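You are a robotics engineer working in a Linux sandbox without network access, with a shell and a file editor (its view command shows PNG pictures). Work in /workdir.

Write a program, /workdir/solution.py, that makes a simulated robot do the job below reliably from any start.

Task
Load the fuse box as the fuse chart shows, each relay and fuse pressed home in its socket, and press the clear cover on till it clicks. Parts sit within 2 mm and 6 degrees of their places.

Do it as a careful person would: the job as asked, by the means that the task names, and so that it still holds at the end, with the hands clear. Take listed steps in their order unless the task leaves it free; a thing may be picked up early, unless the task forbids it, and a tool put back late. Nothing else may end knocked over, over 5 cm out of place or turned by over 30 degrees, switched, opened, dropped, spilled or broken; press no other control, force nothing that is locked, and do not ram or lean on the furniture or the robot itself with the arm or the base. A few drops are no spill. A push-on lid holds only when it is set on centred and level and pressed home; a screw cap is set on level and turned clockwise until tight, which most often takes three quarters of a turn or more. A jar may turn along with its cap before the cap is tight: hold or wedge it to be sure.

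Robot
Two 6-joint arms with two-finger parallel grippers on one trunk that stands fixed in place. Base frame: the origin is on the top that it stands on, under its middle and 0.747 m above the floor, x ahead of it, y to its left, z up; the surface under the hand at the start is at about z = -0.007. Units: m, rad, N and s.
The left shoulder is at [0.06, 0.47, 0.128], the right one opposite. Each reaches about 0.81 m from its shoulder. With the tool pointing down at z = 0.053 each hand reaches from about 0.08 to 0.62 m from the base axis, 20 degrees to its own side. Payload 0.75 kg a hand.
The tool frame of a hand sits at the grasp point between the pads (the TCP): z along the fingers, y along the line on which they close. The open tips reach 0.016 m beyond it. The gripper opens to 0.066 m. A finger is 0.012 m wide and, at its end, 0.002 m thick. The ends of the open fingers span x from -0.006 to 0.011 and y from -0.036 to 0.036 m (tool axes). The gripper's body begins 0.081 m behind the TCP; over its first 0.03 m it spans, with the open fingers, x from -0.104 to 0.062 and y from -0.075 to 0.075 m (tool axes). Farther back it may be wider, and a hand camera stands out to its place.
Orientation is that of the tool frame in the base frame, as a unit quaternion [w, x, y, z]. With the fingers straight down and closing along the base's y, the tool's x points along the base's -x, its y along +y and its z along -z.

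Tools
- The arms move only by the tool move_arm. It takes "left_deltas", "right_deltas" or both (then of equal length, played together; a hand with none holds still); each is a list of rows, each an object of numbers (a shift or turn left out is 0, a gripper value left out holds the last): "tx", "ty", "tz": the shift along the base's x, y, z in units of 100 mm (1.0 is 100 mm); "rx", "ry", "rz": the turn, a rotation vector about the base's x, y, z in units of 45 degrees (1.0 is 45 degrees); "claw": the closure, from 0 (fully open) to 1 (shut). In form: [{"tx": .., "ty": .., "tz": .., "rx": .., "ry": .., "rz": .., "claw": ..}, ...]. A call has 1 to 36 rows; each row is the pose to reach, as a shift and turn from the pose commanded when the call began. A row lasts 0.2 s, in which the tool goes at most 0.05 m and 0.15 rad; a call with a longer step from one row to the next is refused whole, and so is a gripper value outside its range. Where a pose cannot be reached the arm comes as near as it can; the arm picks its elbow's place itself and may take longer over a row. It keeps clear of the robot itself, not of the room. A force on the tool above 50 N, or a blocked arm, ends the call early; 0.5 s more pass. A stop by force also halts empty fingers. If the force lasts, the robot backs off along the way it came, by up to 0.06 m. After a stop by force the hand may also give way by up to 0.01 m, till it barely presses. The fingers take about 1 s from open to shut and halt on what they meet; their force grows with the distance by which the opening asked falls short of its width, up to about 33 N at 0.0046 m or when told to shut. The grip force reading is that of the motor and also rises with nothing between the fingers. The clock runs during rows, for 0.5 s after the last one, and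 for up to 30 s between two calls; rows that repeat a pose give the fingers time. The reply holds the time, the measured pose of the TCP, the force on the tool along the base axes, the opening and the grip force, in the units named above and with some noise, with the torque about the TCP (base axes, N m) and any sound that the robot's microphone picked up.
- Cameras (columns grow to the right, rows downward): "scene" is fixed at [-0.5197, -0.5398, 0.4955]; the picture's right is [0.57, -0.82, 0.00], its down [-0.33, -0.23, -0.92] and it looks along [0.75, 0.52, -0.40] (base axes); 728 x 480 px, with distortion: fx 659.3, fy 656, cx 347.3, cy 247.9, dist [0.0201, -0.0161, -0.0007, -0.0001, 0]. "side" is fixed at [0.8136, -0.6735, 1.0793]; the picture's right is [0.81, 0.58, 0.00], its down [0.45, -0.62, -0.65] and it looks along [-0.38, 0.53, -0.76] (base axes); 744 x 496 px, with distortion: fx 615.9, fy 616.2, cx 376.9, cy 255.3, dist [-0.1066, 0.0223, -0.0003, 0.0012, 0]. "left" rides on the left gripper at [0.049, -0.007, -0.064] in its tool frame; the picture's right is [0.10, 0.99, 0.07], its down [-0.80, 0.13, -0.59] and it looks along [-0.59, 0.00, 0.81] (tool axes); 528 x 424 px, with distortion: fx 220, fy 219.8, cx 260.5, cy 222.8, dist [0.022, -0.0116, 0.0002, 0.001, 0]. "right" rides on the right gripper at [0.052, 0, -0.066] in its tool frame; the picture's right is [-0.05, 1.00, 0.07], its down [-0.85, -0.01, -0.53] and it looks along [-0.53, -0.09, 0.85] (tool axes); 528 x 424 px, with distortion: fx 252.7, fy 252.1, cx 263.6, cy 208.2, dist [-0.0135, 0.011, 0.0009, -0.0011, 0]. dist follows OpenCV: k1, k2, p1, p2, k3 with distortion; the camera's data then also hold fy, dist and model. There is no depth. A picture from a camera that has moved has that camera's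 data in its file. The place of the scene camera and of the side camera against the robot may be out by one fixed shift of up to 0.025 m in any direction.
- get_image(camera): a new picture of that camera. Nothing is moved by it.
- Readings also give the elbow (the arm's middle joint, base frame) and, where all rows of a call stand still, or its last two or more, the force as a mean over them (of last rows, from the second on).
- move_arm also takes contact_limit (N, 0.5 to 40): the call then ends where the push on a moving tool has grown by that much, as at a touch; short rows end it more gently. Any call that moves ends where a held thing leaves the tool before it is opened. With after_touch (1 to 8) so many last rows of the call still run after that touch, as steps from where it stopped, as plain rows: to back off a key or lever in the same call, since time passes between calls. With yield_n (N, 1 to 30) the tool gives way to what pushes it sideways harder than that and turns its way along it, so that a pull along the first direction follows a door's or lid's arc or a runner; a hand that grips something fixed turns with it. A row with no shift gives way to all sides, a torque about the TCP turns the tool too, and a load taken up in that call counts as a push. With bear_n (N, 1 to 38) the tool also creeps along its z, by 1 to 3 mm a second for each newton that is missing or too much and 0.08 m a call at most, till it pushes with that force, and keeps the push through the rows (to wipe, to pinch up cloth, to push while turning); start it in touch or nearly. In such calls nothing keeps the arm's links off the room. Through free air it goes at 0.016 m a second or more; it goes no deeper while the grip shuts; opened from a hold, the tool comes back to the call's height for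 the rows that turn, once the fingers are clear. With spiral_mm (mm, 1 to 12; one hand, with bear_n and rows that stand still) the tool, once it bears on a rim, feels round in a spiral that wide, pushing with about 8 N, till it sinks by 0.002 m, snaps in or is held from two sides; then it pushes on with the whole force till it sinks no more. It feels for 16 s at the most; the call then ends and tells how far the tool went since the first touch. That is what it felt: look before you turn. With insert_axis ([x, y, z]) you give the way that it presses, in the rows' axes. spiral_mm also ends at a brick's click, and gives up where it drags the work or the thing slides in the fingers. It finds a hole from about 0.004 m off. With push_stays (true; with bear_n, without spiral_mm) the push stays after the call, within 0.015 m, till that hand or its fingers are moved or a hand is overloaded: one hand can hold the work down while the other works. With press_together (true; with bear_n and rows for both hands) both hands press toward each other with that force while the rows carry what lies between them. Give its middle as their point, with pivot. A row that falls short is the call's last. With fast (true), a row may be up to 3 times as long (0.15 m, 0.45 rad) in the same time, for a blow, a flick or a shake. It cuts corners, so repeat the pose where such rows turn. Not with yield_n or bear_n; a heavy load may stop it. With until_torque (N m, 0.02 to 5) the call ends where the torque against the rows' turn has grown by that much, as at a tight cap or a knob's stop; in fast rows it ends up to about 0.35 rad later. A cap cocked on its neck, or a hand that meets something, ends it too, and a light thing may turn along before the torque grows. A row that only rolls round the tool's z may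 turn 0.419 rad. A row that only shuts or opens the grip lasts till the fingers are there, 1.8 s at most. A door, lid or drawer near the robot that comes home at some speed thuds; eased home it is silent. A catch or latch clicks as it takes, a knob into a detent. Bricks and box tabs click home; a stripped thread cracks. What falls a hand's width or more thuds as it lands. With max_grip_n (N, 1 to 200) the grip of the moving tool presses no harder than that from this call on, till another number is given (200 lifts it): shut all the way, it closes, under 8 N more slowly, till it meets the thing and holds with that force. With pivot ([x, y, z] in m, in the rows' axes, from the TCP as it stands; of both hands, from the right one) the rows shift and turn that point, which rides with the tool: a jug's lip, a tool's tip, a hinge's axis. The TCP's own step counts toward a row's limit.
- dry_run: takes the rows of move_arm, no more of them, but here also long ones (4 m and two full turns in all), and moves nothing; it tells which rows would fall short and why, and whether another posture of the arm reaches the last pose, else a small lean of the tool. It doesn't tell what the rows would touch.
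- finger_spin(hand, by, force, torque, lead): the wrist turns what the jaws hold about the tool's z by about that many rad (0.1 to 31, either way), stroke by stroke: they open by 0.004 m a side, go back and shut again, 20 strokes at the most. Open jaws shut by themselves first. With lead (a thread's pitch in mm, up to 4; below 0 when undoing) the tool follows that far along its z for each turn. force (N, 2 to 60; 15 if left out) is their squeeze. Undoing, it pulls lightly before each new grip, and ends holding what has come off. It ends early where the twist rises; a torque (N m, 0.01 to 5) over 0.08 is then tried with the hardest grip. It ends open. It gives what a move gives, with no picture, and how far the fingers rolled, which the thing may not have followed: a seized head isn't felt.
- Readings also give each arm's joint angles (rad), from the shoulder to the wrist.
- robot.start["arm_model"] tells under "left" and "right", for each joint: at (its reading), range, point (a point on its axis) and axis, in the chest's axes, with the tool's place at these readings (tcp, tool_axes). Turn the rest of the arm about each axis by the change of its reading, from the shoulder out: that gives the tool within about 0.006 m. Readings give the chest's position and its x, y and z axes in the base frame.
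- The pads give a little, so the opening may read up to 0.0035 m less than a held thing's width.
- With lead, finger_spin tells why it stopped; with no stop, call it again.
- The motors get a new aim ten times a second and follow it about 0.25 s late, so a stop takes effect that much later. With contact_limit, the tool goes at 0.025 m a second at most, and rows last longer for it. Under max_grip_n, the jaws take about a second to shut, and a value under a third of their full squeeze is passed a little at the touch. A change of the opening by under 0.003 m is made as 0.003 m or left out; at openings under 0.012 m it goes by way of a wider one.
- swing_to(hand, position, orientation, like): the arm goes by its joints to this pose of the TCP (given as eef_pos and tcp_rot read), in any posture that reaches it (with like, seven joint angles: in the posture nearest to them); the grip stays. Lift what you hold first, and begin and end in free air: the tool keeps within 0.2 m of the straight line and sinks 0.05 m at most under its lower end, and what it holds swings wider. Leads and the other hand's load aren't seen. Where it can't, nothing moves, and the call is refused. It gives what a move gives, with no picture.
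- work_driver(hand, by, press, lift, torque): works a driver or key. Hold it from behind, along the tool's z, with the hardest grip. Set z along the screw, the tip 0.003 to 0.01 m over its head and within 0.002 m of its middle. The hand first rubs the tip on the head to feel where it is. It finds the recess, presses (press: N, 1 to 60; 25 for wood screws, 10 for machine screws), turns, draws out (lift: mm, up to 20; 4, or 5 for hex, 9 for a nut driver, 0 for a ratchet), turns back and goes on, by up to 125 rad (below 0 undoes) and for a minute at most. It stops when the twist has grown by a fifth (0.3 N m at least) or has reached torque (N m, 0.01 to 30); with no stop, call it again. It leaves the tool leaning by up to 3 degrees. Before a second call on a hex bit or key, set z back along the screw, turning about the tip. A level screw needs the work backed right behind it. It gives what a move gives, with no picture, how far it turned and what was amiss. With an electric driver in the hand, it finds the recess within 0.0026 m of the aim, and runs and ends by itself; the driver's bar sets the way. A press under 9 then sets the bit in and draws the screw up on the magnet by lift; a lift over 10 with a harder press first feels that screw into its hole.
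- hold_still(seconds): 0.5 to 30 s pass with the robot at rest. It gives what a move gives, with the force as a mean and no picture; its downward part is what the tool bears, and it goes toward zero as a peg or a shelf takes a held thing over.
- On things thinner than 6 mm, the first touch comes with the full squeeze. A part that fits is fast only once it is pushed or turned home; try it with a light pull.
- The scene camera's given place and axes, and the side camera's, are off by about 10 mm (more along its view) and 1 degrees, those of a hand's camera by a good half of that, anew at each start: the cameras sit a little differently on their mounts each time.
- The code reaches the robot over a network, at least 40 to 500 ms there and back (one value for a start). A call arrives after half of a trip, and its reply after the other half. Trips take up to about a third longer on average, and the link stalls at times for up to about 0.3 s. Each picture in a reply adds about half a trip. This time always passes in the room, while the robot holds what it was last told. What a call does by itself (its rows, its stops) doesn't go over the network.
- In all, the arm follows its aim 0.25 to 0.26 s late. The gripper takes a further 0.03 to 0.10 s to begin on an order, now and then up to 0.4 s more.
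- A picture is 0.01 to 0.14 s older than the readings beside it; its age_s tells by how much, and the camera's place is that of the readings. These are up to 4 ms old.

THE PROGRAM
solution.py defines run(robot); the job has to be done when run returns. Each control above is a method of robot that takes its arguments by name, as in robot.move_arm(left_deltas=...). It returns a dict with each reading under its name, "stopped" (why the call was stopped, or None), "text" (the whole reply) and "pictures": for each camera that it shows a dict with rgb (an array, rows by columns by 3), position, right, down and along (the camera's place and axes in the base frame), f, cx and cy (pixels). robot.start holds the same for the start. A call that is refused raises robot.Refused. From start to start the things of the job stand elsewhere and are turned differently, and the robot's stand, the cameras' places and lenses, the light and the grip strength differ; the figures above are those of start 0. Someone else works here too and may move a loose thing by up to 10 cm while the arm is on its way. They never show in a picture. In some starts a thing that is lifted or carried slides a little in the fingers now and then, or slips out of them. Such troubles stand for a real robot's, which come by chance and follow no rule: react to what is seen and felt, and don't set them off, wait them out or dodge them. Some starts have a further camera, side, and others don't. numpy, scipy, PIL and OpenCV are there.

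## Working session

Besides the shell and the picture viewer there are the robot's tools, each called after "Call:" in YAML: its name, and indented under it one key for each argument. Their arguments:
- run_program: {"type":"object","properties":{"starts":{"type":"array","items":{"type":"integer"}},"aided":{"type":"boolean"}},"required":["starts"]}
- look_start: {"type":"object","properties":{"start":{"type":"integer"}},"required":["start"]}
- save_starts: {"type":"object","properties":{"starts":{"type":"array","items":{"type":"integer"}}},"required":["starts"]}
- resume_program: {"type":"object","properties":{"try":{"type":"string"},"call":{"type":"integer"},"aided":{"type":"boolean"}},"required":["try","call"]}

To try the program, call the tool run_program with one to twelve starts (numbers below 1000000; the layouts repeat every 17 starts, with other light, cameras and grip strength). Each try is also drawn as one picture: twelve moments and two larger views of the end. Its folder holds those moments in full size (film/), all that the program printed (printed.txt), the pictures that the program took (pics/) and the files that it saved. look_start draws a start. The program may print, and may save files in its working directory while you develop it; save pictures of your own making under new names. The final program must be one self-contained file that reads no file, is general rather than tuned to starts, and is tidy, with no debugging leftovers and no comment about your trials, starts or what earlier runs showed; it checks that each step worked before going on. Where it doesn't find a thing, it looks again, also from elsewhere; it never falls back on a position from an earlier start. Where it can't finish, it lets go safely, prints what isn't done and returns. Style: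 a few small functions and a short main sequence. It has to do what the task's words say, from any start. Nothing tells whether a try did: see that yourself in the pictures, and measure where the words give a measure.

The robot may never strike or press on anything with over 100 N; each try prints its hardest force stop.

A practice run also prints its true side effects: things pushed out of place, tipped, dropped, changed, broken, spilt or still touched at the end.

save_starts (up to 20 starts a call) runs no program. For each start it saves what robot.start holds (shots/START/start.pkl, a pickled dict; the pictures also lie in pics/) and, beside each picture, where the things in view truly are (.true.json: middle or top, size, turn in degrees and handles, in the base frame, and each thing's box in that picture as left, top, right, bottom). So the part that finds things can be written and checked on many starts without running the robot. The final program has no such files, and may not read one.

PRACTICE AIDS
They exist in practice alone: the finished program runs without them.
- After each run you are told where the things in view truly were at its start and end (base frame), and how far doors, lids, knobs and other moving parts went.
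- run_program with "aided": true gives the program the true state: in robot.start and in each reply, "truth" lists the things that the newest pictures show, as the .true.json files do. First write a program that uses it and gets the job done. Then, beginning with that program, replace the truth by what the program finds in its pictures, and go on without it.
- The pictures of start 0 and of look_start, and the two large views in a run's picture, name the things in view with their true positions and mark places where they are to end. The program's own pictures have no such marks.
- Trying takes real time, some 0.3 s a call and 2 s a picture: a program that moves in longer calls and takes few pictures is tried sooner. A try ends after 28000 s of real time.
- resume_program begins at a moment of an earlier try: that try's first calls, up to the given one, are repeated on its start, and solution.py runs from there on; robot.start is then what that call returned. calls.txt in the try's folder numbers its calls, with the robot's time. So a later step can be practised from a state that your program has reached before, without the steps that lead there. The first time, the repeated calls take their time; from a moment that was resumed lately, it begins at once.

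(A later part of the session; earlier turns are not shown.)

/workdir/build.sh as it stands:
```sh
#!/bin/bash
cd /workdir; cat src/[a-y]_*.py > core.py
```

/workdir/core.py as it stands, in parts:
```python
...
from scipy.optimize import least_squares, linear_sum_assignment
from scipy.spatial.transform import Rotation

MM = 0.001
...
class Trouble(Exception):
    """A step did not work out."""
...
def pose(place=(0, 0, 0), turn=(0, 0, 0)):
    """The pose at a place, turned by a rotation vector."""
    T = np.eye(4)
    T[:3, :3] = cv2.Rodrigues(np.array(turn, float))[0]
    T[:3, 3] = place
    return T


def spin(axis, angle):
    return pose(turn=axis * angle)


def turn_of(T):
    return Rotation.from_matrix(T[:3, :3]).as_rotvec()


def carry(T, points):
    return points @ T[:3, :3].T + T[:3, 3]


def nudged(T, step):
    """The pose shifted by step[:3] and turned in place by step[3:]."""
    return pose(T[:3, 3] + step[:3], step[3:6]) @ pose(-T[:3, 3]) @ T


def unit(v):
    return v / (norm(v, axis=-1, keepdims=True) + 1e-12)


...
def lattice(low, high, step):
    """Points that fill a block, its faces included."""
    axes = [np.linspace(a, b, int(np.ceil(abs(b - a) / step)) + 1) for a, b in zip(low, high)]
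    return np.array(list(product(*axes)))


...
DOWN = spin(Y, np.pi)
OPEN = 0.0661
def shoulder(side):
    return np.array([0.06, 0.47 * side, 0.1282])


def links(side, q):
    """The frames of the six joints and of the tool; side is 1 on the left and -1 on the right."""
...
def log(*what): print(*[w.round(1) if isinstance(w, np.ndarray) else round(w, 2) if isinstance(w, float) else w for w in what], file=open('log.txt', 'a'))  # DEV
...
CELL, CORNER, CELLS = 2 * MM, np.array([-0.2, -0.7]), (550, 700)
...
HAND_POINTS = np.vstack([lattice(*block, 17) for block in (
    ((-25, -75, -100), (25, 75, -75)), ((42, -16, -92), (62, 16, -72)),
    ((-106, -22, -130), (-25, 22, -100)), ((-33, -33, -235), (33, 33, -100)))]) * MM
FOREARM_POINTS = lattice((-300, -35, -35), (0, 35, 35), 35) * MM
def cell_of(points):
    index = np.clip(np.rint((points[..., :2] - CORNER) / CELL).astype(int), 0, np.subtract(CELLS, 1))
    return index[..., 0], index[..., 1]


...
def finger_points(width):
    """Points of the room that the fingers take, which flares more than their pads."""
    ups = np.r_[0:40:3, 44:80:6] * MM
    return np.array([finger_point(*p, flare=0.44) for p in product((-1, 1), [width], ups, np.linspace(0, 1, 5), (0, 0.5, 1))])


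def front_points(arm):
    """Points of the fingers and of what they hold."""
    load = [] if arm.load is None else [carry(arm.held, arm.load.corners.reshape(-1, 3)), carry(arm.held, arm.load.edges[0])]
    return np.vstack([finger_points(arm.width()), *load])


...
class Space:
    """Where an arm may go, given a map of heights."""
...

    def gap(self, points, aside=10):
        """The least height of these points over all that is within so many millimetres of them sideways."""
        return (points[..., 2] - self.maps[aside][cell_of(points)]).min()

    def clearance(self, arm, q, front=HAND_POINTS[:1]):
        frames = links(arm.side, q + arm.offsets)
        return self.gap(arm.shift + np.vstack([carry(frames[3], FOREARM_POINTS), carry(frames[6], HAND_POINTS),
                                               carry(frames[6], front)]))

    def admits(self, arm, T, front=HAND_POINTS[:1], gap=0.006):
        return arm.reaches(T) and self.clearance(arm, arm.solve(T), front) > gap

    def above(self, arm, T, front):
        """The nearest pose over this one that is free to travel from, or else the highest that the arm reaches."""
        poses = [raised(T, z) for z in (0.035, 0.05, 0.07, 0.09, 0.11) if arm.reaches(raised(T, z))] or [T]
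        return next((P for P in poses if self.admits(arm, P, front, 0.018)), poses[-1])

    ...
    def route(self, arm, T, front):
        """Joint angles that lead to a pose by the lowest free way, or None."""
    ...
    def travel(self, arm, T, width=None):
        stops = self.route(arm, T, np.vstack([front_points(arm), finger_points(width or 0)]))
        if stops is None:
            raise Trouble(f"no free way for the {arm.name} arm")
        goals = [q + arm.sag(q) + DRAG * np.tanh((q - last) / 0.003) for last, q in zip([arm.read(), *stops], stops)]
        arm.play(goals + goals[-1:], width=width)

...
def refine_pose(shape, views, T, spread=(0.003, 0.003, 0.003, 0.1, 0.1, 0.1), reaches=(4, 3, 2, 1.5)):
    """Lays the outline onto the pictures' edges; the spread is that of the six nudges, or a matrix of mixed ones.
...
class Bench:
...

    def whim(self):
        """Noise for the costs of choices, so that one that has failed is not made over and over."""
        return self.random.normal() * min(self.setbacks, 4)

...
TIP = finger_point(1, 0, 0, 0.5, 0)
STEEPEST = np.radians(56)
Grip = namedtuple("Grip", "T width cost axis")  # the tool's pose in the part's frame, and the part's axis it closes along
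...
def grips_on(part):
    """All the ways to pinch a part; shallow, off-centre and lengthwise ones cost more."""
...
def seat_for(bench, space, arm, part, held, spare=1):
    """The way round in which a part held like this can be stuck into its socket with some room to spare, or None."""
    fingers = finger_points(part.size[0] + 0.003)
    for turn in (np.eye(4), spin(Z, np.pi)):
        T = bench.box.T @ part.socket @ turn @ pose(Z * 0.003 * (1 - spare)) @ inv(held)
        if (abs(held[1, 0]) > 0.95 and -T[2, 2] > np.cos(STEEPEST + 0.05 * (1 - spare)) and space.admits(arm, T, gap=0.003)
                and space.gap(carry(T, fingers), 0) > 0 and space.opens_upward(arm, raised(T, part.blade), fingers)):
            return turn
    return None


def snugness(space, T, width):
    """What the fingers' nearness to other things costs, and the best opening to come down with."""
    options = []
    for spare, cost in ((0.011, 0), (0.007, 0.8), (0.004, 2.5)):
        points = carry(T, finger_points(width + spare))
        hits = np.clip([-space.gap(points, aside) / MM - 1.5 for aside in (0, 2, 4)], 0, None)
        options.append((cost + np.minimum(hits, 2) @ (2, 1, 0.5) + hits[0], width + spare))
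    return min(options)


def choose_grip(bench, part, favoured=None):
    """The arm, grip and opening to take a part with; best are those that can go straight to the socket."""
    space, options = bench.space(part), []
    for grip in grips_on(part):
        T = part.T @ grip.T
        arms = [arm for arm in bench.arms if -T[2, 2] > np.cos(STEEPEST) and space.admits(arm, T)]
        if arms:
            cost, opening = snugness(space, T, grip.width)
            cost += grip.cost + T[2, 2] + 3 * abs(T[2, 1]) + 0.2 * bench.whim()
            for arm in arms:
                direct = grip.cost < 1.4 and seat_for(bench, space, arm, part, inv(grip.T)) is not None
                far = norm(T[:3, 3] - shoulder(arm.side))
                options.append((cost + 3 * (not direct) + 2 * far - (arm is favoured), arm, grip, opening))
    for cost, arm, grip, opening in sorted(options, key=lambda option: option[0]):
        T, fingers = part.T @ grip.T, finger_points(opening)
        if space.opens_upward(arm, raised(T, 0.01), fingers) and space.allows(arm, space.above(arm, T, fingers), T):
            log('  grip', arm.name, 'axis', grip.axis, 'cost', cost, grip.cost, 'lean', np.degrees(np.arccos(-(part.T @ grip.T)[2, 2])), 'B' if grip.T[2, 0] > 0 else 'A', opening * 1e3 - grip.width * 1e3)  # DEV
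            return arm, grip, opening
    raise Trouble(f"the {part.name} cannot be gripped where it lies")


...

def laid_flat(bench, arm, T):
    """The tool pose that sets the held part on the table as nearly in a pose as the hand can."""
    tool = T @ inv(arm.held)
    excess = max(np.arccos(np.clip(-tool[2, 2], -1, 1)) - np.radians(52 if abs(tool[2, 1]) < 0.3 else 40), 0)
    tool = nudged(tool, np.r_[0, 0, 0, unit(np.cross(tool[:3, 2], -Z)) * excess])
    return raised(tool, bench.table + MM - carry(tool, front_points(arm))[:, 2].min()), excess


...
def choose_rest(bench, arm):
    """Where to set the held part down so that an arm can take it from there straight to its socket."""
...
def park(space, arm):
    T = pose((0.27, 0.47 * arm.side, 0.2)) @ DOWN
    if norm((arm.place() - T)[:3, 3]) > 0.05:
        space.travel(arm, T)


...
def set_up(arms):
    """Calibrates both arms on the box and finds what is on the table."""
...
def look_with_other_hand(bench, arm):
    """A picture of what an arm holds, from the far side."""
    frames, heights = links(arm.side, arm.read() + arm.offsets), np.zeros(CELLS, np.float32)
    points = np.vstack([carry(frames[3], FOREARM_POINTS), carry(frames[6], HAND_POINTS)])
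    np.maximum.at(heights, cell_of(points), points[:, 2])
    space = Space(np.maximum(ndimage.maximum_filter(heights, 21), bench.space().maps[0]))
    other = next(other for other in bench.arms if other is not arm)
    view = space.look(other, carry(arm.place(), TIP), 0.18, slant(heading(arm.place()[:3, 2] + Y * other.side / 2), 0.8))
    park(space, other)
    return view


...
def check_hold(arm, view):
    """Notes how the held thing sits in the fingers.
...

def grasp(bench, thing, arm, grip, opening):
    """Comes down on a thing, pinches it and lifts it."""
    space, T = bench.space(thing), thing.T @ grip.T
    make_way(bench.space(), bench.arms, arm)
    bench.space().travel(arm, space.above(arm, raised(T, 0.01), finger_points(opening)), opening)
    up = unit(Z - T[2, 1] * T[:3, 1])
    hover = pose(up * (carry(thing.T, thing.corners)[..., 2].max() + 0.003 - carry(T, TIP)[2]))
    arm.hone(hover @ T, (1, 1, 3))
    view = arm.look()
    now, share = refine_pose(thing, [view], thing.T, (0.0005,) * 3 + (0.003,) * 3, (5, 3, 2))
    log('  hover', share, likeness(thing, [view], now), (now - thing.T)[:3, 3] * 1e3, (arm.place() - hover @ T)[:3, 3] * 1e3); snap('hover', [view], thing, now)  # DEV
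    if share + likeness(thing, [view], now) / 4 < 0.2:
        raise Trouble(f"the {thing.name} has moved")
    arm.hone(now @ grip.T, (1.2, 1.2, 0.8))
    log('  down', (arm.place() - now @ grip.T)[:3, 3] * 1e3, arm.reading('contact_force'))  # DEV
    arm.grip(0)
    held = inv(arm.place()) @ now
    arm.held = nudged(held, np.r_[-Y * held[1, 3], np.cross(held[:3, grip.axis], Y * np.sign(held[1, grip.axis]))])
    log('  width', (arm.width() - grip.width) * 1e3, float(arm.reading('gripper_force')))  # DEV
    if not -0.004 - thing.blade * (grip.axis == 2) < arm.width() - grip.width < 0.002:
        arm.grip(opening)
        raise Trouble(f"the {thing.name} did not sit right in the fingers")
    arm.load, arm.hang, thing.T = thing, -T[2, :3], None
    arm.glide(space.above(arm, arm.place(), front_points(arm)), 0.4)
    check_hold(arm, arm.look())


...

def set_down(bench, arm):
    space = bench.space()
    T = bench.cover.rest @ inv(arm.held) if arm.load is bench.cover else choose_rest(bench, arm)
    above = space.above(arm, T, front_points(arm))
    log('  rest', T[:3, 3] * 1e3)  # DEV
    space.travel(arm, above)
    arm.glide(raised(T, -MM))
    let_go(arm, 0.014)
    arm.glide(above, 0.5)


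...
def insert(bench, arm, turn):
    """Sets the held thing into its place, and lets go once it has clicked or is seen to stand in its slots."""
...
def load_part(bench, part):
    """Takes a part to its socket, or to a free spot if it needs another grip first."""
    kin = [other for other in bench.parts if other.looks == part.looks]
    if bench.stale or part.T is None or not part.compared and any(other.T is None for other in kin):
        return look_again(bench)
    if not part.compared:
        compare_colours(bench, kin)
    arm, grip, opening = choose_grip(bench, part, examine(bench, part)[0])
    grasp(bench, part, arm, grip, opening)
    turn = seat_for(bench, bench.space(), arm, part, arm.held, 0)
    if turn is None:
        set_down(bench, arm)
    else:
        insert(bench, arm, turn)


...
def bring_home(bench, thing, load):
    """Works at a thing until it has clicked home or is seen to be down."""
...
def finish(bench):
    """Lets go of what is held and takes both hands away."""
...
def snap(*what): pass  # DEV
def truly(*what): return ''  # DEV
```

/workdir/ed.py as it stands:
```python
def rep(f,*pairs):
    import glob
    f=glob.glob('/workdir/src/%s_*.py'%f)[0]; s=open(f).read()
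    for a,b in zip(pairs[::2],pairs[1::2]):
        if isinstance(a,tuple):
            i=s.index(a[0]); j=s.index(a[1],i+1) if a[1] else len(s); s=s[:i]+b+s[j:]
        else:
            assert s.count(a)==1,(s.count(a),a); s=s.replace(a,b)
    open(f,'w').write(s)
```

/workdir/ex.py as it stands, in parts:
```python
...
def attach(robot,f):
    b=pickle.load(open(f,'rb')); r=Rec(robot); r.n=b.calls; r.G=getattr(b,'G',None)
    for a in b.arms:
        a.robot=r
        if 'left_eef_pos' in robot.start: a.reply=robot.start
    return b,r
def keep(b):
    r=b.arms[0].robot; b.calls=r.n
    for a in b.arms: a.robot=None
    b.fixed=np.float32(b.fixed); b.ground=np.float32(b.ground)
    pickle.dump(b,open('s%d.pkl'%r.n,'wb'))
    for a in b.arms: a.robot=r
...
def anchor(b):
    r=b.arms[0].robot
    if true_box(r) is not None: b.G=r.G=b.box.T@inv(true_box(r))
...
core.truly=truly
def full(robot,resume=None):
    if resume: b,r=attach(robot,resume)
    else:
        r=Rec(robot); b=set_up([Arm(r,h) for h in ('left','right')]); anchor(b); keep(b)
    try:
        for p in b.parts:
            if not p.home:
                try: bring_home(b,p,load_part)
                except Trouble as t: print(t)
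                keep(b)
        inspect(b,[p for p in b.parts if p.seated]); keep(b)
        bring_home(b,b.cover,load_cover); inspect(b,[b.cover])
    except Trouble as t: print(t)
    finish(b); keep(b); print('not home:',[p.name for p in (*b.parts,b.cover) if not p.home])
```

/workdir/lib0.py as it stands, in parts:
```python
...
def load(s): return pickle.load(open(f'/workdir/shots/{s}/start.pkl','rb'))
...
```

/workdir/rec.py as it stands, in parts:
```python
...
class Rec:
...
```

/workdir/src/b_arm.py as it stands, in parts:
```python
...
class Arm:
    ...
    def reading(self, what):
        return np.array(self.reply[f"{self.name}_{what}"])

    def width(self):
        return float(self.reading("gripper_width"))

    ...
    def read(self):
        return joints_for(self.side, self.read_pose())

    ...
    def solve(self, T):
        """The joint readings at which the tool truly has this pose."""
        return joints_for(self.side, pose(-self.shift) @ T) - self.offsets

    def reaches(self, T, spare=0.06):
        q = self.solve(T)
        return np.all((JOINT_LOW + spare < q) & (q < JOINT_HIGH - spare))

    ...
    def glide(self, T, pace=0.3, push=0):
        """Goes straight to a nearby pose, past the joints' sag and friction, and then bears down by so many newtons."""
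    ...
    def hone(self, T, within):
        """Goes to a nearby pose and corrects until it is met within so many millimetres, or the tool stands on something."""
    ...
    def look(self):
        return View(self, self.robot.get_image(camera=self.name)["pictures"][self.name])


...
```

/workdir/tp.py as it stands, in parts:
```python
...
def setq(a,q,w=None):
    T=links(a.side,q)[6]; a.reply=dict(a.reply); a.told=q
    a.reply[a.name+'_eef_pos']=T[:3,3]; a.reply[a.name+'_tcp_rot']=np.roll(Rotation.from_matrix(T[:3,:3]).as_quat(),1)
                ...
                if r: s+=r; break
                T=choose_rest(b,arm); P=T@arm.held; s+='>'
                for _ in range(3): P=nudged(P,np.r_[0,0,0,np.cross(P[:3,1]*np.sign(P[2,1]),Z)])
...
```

View /workdir/v/a.png

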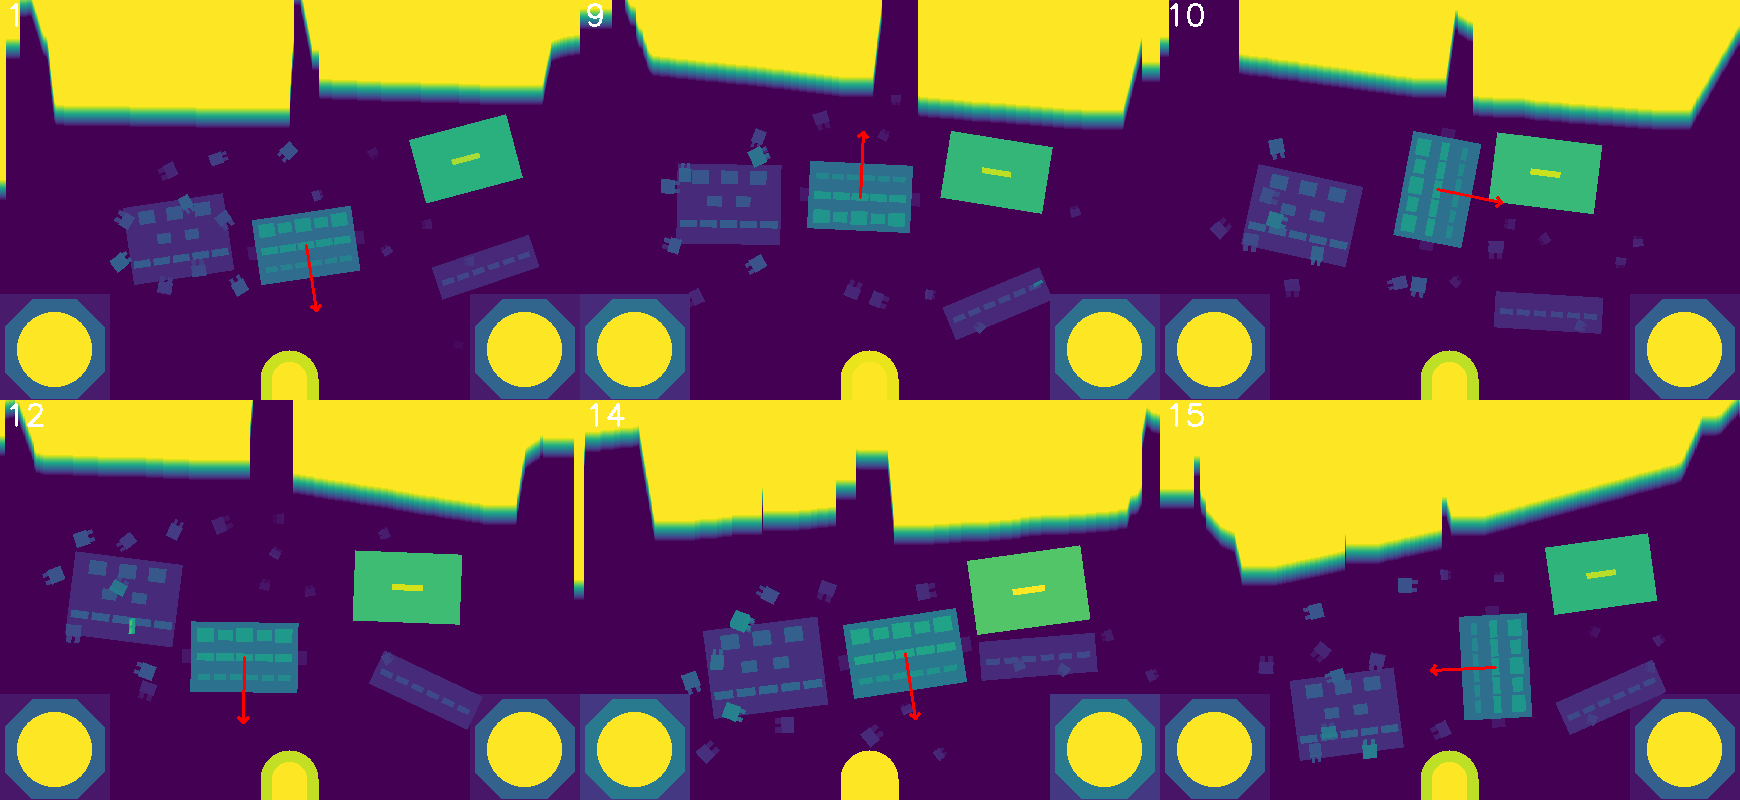

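```bash
cd /workdir && cat > a.py <<'E'
from ed import rep
rep('d','''    load = [] if arm.load is None else [carry(arm.held, arm.load.corners.reshape(-1, 3)), carry(arm.held, arm.load.edges[0])]
    return np.vstack([finger_points(arm.width()), *load])
''','''    load = [] if arm.load is None else [*arm.load.corners, arm.load.edges[0], arm.load.patches[0]]
    return np.vstack([finger_points(arm.width()), *(carry(arm.held, points) for points in load)])


def arm_points(arm, q, front):
    frames = links(arm.side, q + arm.offsets)
    return arm.shift + np.vstack([carry(frames[3], FOREARM_POINTS), carry(frames[6], HAND_POINTS), carry(frames[6], front)])
''',('        frames = links(arm.side, q + arm.offsets)\n        return self.gap(','\n    def admits'),'''        return self.gap(arm_points(arm, q, front))
''','''    def gap(self, points, aside=10):''','''    def beside(self, arm):
        """The same for the other arm, while this one stays where it is."""
        points, heights = arm_points(arm, arm.read(), front_points(arm)), np.full(CELLS, -1.0)
        np.maximum.at(heights, cell_of(points), points[:, 2])
        return Space(np.maximum(ndimage.maximum_filter(heights, 19), self.maps[0]))

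    def gap(self, points, aside=10):''')
rep('f','''    def whim(self):''','''    def other(self, arm):
        return self.arms[arm is self.arms[0]]

    def whim(self):''')
rep('a','from scipy.spatial.transform','from scipy.spatial import KDTree\nfrom scipy.spatial.transform')
rep('g','''    fingers = finger_points(part.size[0] + 0.003)''','''    fingers = finger_points(part.size[abs(held[1, :3]).argmax()] + 0.003)''',
'abs(held[1, 0]) > 0.95 and','abs(held[1, 2]) < 0.3 and',
'''def snugness(''','''def finger_gap(points, width):
    """How far points in a tool's frame keep from its fingers."""
    x, out, up = points[:, 0], abs(points[:, 1]) - width / 2, TIP[2] - points[:, 2]
    return np.max([-up, x - 8.5 * MM - 0.27 * up, -x - 1.5 * MM - 0.44 * up, -out, out - MM - 0.3 * up], 0).min()


def second_grips(part, held, width):
    """The grips from the head that leave room for a hand which holds a part like this, with what their tightness costs."""
    for grip in grips_on(part):
        if grip.T[2, 2] < -0.999 and grip.cost < 3.5 and abs(grip.T[:3, 1] @ held[1, :3]) < 0.5:
            T = held @ grip.T
            room = min(finger_gap(carry(T, finger_points(grip.width + spare)), width) for spare in (0, 0.009))
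            if room > 1.2 * MM and KDTree(HAND_POINTS).query(carry(T, HAND_POINTS))[0].min() > 0.022:
                yield grip, max(3 - room / MM, 0)


def snugness(''',
'''            for arm in arms:
                direct = grip.cost < 1.4 and seat_for(bench, space, arm, part, inv(grip.T)) is not None
                far = norm(T[:3, 3] - shoulder(arm.side))
                options.append((cost + 3 * (not direct) + 2 * far''','''            seconds = second_grips(part, inv(grip.T), grip.width - MM) if grip.cost < 2 and grip.T[2, 2] > -0.2 else []
            detour = min([5] + [HANDY + tight / 2 for _, tight in seconds])
            for arm in arms:
                direct = grip.cost < 1.9 and seat_for(bench, space, arm, part, inv(grip.T)) is not None
                far = norm(T[:3, 3] - shoulder(arm.side))
                options.append((cost + detour * (not direct) + 2 * far''',
'''def laid_flat(''','''def choose_meeting(bench, giver):
    """Where to hold a part for the other hand, and that hand's grip; None if it cannot take the part."""
    part, taker, space = giver.load, bench.other(giver), bench.space()
    places = lattice((0.15, -0.15, 0.09), (0.45, 0.15, 0.19), 0.05)
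    costs = 2 * places[:, 2] + 3 * space.maps[10][cell_of(places)] + norm((places - (0.25, 0, 0))[:, :2], axis=1) / 2
    for grip, _ in sorted(second_grips(part, giver.held, giver.width()), key=lambda g: g[0].cost + g[1] + 0.2 * bench.whim()):
        if seat_for(bench, space, taker, part, inv(grip.T)) is not None:
            a, b = giver.held[2, :3], grip.T[:3, 2]
            up, across, level = -unit(a + b), unit(b - a) * giver.side, np.eye(4)
            level[:3, :3] = np.cross(across, up), across, up
            for place, tilt, yaw in product(places[np.argsort(costs)], (0, 0.2, -0.2), (0, 0.4, -0.4)):
                P = pose(place, Z * yaw) @ spin(X, tilt) @ level
                if all(arm.reaches(T, 0.15) and space.admits(arm, T, finger_points(OPEN), 0.025) for back in (0, 0.08)
                       for arm, T in ((giver, P @ inv(giver.held) @ pose(-Z * back)), (taker, P @ grip.T @ pose(-Z * back)))):
                    return P, grip
    return None


def laid_flat(''','STEEPEST = np','HANDY = 1\nSTEEPEST = np')
rep('h',('    frames, heights = links(arm.side, arm.read()','    view = space.look(other'),'''    space, other = bench.space().beside(arm), bench.other(arm)
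''',
('    arm.hone(now @ grip.T, (1.2, 1.2, 0.8))','    arm.glide(space.above(arm, arm.place(), front_points(arm)), 0.4)'),'''    pinch(arm, thing, now, grip)
''',
'''def grasp(''','''def pinch(arm, thing, T, grip):
    """Brings the open fingers round a thing that has this pose, and shuts them on it."""
    opening = arm.width()
    arm.hone(T @ grip.T, (1.2, 1.2, 0.8))
    log('  down', (arm.place() - T @ grip.T)[:3, 3] * 1e3, arm.reading('contact_force'))  # DEV
    arm.grip(0)
    held = inv(arm.place()) @ T
    arm.held = nudged(held, np.r_[-Y * held[1, 3], np.cross(held[:3, grip.axis], Y * np.sign(held[1, grip.axis]))])
    log('  width', (arm.width() - grip.width) * 1e3, float(arm.reading('gripper_force')))  # DEV
    if not -0.004 - thing.blade * (grip.axis == 2) < arm.width() - grip.width < 0.002:
        arm.grip(opening)
        raise Trouble(f"the {thing.name} did not sit right in the fingers")
    arm.load, arm.hang, thing.T = thing, -arm.place()[2, :3], None


def grasp(''',
'''def set_down(''','''def hand_over(bench, giver, T, grip):
    """The other hand takes the held part by its head."""
    part, taker, space = giver.load, bench.other(giver), bench.space()
    log('  meet', T[:3, 3] * 1e3, grip.cost, np.degrees(np.arccos(giver.held[2, :3] @ grip.T[:3, 2])))  # DEV
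    space.travel(giver, T @ inv(giver.held))
    space.beside(giver).travel(taker, T @ grip.T @ pose(-Z * 0.08), grip.width + 0.009)
    try:
        taker.glide(T @ grip.T @ pose(-Z * 0.04))
        views = [giver.look(), taker.look()]
        check_hold(giver, views[0])
        T, share = refine_pose(part, views, giver.place() @ giver.held, (0.0007,) * 3 + (0.005,) * 3, (5, 3, 2))
        log('  both', share, (inv(giver.place() @ giver.held) @ T)[:3, 3] * 1e3, truly(giver, part, T)); snap('both', views, part, T)  # DEV
        taker.hone(T @ pose(Z * part.size[2] * 0.8) @ grip.T, (1, 1, 1))
        pinch(taker, part, T, grip)
        giver.load = None
        giver.grip(giver.width() + 0.012)
        giver.glide(giver.place() @ pose(-Z * 0.03))
        views = [taker.look(), giver.look()]
        T, share = refine_pose(part, views, taker.place() @ taker.held, (0.0007,) * 3 + (0.02,) * 3, (5, 3, 2))
        D = inv(taker.place() @ taker.held) @ T; log('  taken', share, D[:3, 3] * 1e3, np.degrees(turn_of(D)), truly(giver, part, T)); snap('taken', views, part, T)  # DEV
    finally:
        free = taker if taker.load is None else giver
        free.glide(free.place() @ pose(-Z * 0.06), 0.6)
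        park(space.beside(bench.other(free)), free)
    return taker


def set_down(''',
'''    turn = seat_for(bench, bench.space(), arm, part, arm.held, 0)
''','''    if seat_for(bench, bench.space(), arm, part, arm.held, 0) is None and (meeting := choose_meeting(bench, arm)):
        arm = hand_over(bench, arm, *meeting)
    turn = seat_for(bench, bench.space(), arm, part, arm.held, 0)
''')
s=open('tp.py').read()
s=s.replace("""                T=choose_rest(b,arm)""","""                m=choose_meeting(b,arm)
                if m:
                    P,g2=m; o=b.other(arm); sp=b.space(); s+='H%.0f'%np.degrees(np.arccos(arm.held[2,:3]@g2.T[:3,2]))
                    if sp.route(arm,P@g.T,front_points(arm)) is None: s+=' NOWAY1'
                    setq(arm,arm.solve(P@g.T))
                    if sp.beside(arm).route(o,P@g2.T@pose(-Z*.08),finger_points(OPEN)) is None: s+=' NOWAY2'
                    setq(o,o.solve(P@g2.T),g2.width); arm.load=None; setq(arm,arm.solve(P@g.T@pose(-Z*.09)))
                    if sp.beside(o).route(arm,pose((0.27,0.47*arm.side,0.2))@DOWN,front_points(arm)) is None: s+=' NOWAY3'
                    break
                T=choose_rest(b,arm)""")
open('tp.py','w').write(s)
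E
python a.py && ./build.sh && export OMP_NUM_THREADS=1 && (python tp.py 1 9 10 7 > /tmp/o1 2>&1 & python tp.py 12 14 15 6 > /tmp/o2 2>&1; wait; cat /tmp/o1 /tmp/o2)
```

```text
1 72 lH105 l(1,3)^40 lAH115 l! lH100 lH95 l!50 l!50 l!50 lH95 rH115 rH115 rA2(5,0)no place to set the blue small fuse down lA(4,0)>r! r! r!45 cover r!0
9 25 l^ l(4,0)>l^ lAH110 lA(0,2)>l^ l^ lH95 lH115 lH90 lAno place to set the green large fuse down l^35 r^20 rA^35 the blue small fuse cannot be gripped where it lies rH115 rH115 lno place to set the red small fuse down cover r^10
10 48 l(1,2)>l^ l^ l^ r!45 l(2,0)>l^ lH90 lH90 rH90 lA(2,3)>r!40 l>r!40 rA2(5,0)>r! rA! rH120 r>r!40 rno place to set the yellow small fuse down r(1,4)no place to set the red small fuse down cover r^35
7 35 lA^ NOWAY(35 0) l>l! l!35 l! lH110 l^30 lH90 l! lH90 lH90 r!45 l!50 lA2(5,0)>l!50 r!50 rA2(5,0)>r! rAH115 cover r!5
12 15 l>l^ l^ l^ lH100 lH95 l! l! lA! lH150 lH90 rH100 rA2(8,1)H90 rH115 lH100 l^25 lH115 cover r!15
14 19 lH110 l! l! lH100 lH95 lH95 lH90 lH90 r>r! r>r! rH85 r(1,2)no place to set the green small fuse down r! r>r! r>r! r>r! cover r!0
15 19 l! l(4,0)>l! lH105 lH110 l!45 l! lH90 l! lA! lA2(5,0)H90 r>l! r>l! rH115 rH115 r!35 rH135 cover r!0
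6 12 l>l! l! l! lH115 l(2,0)H90 l!40 l! lH90 lH90 lH90 r!40 rH115 r!45 rH100 r! r>r! cover r^0
```

```bash
cd /workdir && cat > a.py <<'E'
s=open('ex.py').read()
s=s[:s.index('def full(')]+'''def full(robot,resume=None,only=None,tries=5,stop=True):
    core.TRIES=tries
    if resume: b,r=attach(robot,resume)
    else:
        r=Rec(robot); b=set_up([Arm(r,h) for h in ('left','right')]); anchor(b); keep(b)
    things=[*b.parts,b.cover]
    for i in only or range(17):
        p=things[i]
        if not p.home:
            bring_home(b,p,load_part if i<16 else load_cover); keep(b)
            if stop and not p.home: break
    finish(b); keep(b); print('time',r.time,'not home:',[i for i in only or range(17) if not things[i].home])
'''
open('ex.py','w').write(s)
E
python a.py; cat > solution.py <<'E'
import sys; sys.path.insert(0,'/workdir')
from ex import *
def run(robot):
    sf=core.seat_for
    core.seat_for=lambda b,s,a,p,held,spare=1: sf(b,s,a,p,held,spare) if held[2,2]<-.9 else None
    full(robot,only=[0,5,10,11],tries=3,stop=False)
E
```

```text
(no output)
```

Call:
run_program:
  starts: [1,0]
  aided: true

```text
start 1: the program ran to its end; ended at 611 s after 480 calls; force stops 0; side effects: none; picture: runs/020_start1/film.png
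truly, at the start (base frame, m): fuse box middle [0.269, -0.03, 0.017], turned -81.0 degrees; power relay middle [0.187, 0.103, 0.007], turned -59.0 degrees; micro relay middle [0.441, 0.146, 0.004], turned -162.0 degrees; power relay middle [0.234, 0.338, 0.01], turned -141.0 degrees; micro relay middle [0.348, 0.209, 0.013], turned 120.0 degrees; power relay middle [0.454, 0.009, 0.007], turned 43.0 degrees; large blade fuse middle [0.317, 0.334, 0.01], turned -30.0 degrees; large blade fuse middle [0.221, 0.184, 0.01], turned -81.0 degrees; large blade fuse middle [0.186, 0.25, 0.005], turned -98.0 degrees; large blade fuse middle [0.317, 0.132, 0.01], turned 128.0 degrees; large blade fuse middle [0.414, 0.247, 0.001], turned 26.0 degrees; small blade fuse middle [0.077, -0.335, -0.001], turned -101.0 degrees; small blade fuse middle [0.24, -0.357, 0.009], turned 2.0 degrees; small blade fuse middle [0.313, -0.272, -0.001], turned 9.0 degrees; small blade fuse middle [0.37, -0.054, -0.001], turned -162.0 degrees; small blade fuse middle [0.261, -0.191, -0.001], turned -51.0 degrees
truly, at the end (base frame, m): fuse box middle [0.268, -0.029, 0.017], turned -81.0 degrees; power relay middle [0.187, 0.103, 0.007], turned -59.0 degrees; micro relay middle [0.441, 0.146, 0.004], turned -162.0 degrees; power relay middle [0.234, 0.338, 0.01], turned -141.0 degrees; micro relay middle [0.348, 0.208, 0.013], turned 120.0 degrees; power relay middle [0.297, 0.049, 0.045], turned -81.0 degrees; large blade fuse middle [0.256, 0.043, 0.042], turned -81.0 degrees; large blade fuse middle [0.221, 0.184, 0.01], turned -81.0 degrees; large blade fuse middle [0.186, 0.25, 0.005], turned -98.0 degrees; large blade fuse middle [0.317, 0.132, 0.01], turned 128.0 degrees; large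 blade fuse middle [0.37, 0.322, 0.001], turned 29.0 degrees; small blade fuse middle [0.219, 0.039, 0.035], turned -81.0 degrees; small blade fuse middle [0.223, 0.009, 0.035], turned -81.0 degrees; small blade fuse middle [0.313, -0.272, -0.001], turned 9.0 degrees; small blade fuse middle [0.37, -0.054, -0.001], turned -162.0 degrees; small blade fuse middle [0.261, -0.191, -0.001], turned -51.0 degrees
calibration rms 0.21 23
roll [-0.1  0.2 -0.9] 2.3
roll [-0.3  0.2 -0.6] 2.8
time 610.9 not home: []

start 0: the program ran to its end; ended at 212 s after 98 calls; force stops 0; side effects: fb power0 is still touched; picture: runs/020_start0/film.png
truly, at the start (base frame, m): fuse box middle [0.303, 0.045, 0.013], turned -110.0 degrees; power relay middle [0.208, 0.276, 0.003], turned 134.0 degrees; micro relay middle [0.422, -0.018, 0.0], turned -89.0 degrees; power relay middle [0.425, 0.136, 0.003], turned 26.0 degrees; micro relay middle [0.196, 0.155, 0.0], turned 11.0 degrees; power relay middle [0.468, 0.316, 0.003], turned -171.0 degrees; large blade fuse middle [0.494, 0.246, -0.003], turned -131.0 degrees; large blade fuse middle [0.504, 0.175, -0.003], turned 146.0 degrees; large blade fuse middle [0.468, -0.002, -0.003], turned -17.0 degrees; large blade fuse middle [0.523, 0.435, -0.003], turned 147.0 degrees; large blade fuse middle [0.532, 0.33, -0.003], turned 55.0 degrees; small blade fuse middle [0.433, -0.264, -0.005], turned 66.0 degrees; small blade fuse middle [0.026, -0.137, -0.005], turned -36.0 degrees; small blade fuse middle [0.171, 0.03, -0.005], turned 79.0 degrees; small blade fuse middle [0.208, -0.364, -0.005], turned 174.0 degrees; small blade fuse middle [0.103, -0.042, -0.005], turned -105.0 degrees
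truly, at the end (base frame, m): fuse box middle [0.303, 0.045, 0.013], turned -110.0 degrees; power relay middle [0.27, 0.467, 0.195], turned -91.0 degrees; micro relay middle [0.422, -0.018, 0.0], turned -89.0 degrees; power relay middle [0.425, 0.136, 0.003], turned 26.0 degrees; micro relay middle [0.196, 0.155, 0.0], turned 11.0 degrees; power relay middle [0.468, 0.316, 0.003], turned -171.0 degrees; large blade fuse middle [0.494, 0.246, -0.003], turned -131.0 degrees; large blade fuse middle [0.504, 0.175, -0.003], turned 146.0 degrees; large blade fuse middle [0.468, -0.002, -0.003], turned -17.0 degrees; large blade fuse middle [0.523, 0.435, -0.003], turned 147.0 degrees; large blade fuse middle [0.532, 0.33, -0.003], turned 55.0 degrees; small blade fuse middle [0.433, -0.264, -0.005], turned 66.0 degrees; small blade fuse middle [0.026, -0.137, -0.005], turned -36.0 degrees; small blade fuse middle [0.171, 0.03, -0.005], turned 79.0 degrees; small blade fuse middle [0.208, -0.364, -0.005], turned 174.0 degrees; small blade fuse middle [0.103, -0.042, -0.005], turned -105.0 degrees
calibration rms 0.2 23
roll [ 0.1 -0.1 -0.2] 4.5
roll [ 0.2 -0.2 -0.7] -2.1
time 211.5 not home: [0, 5, 10, 11]
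```

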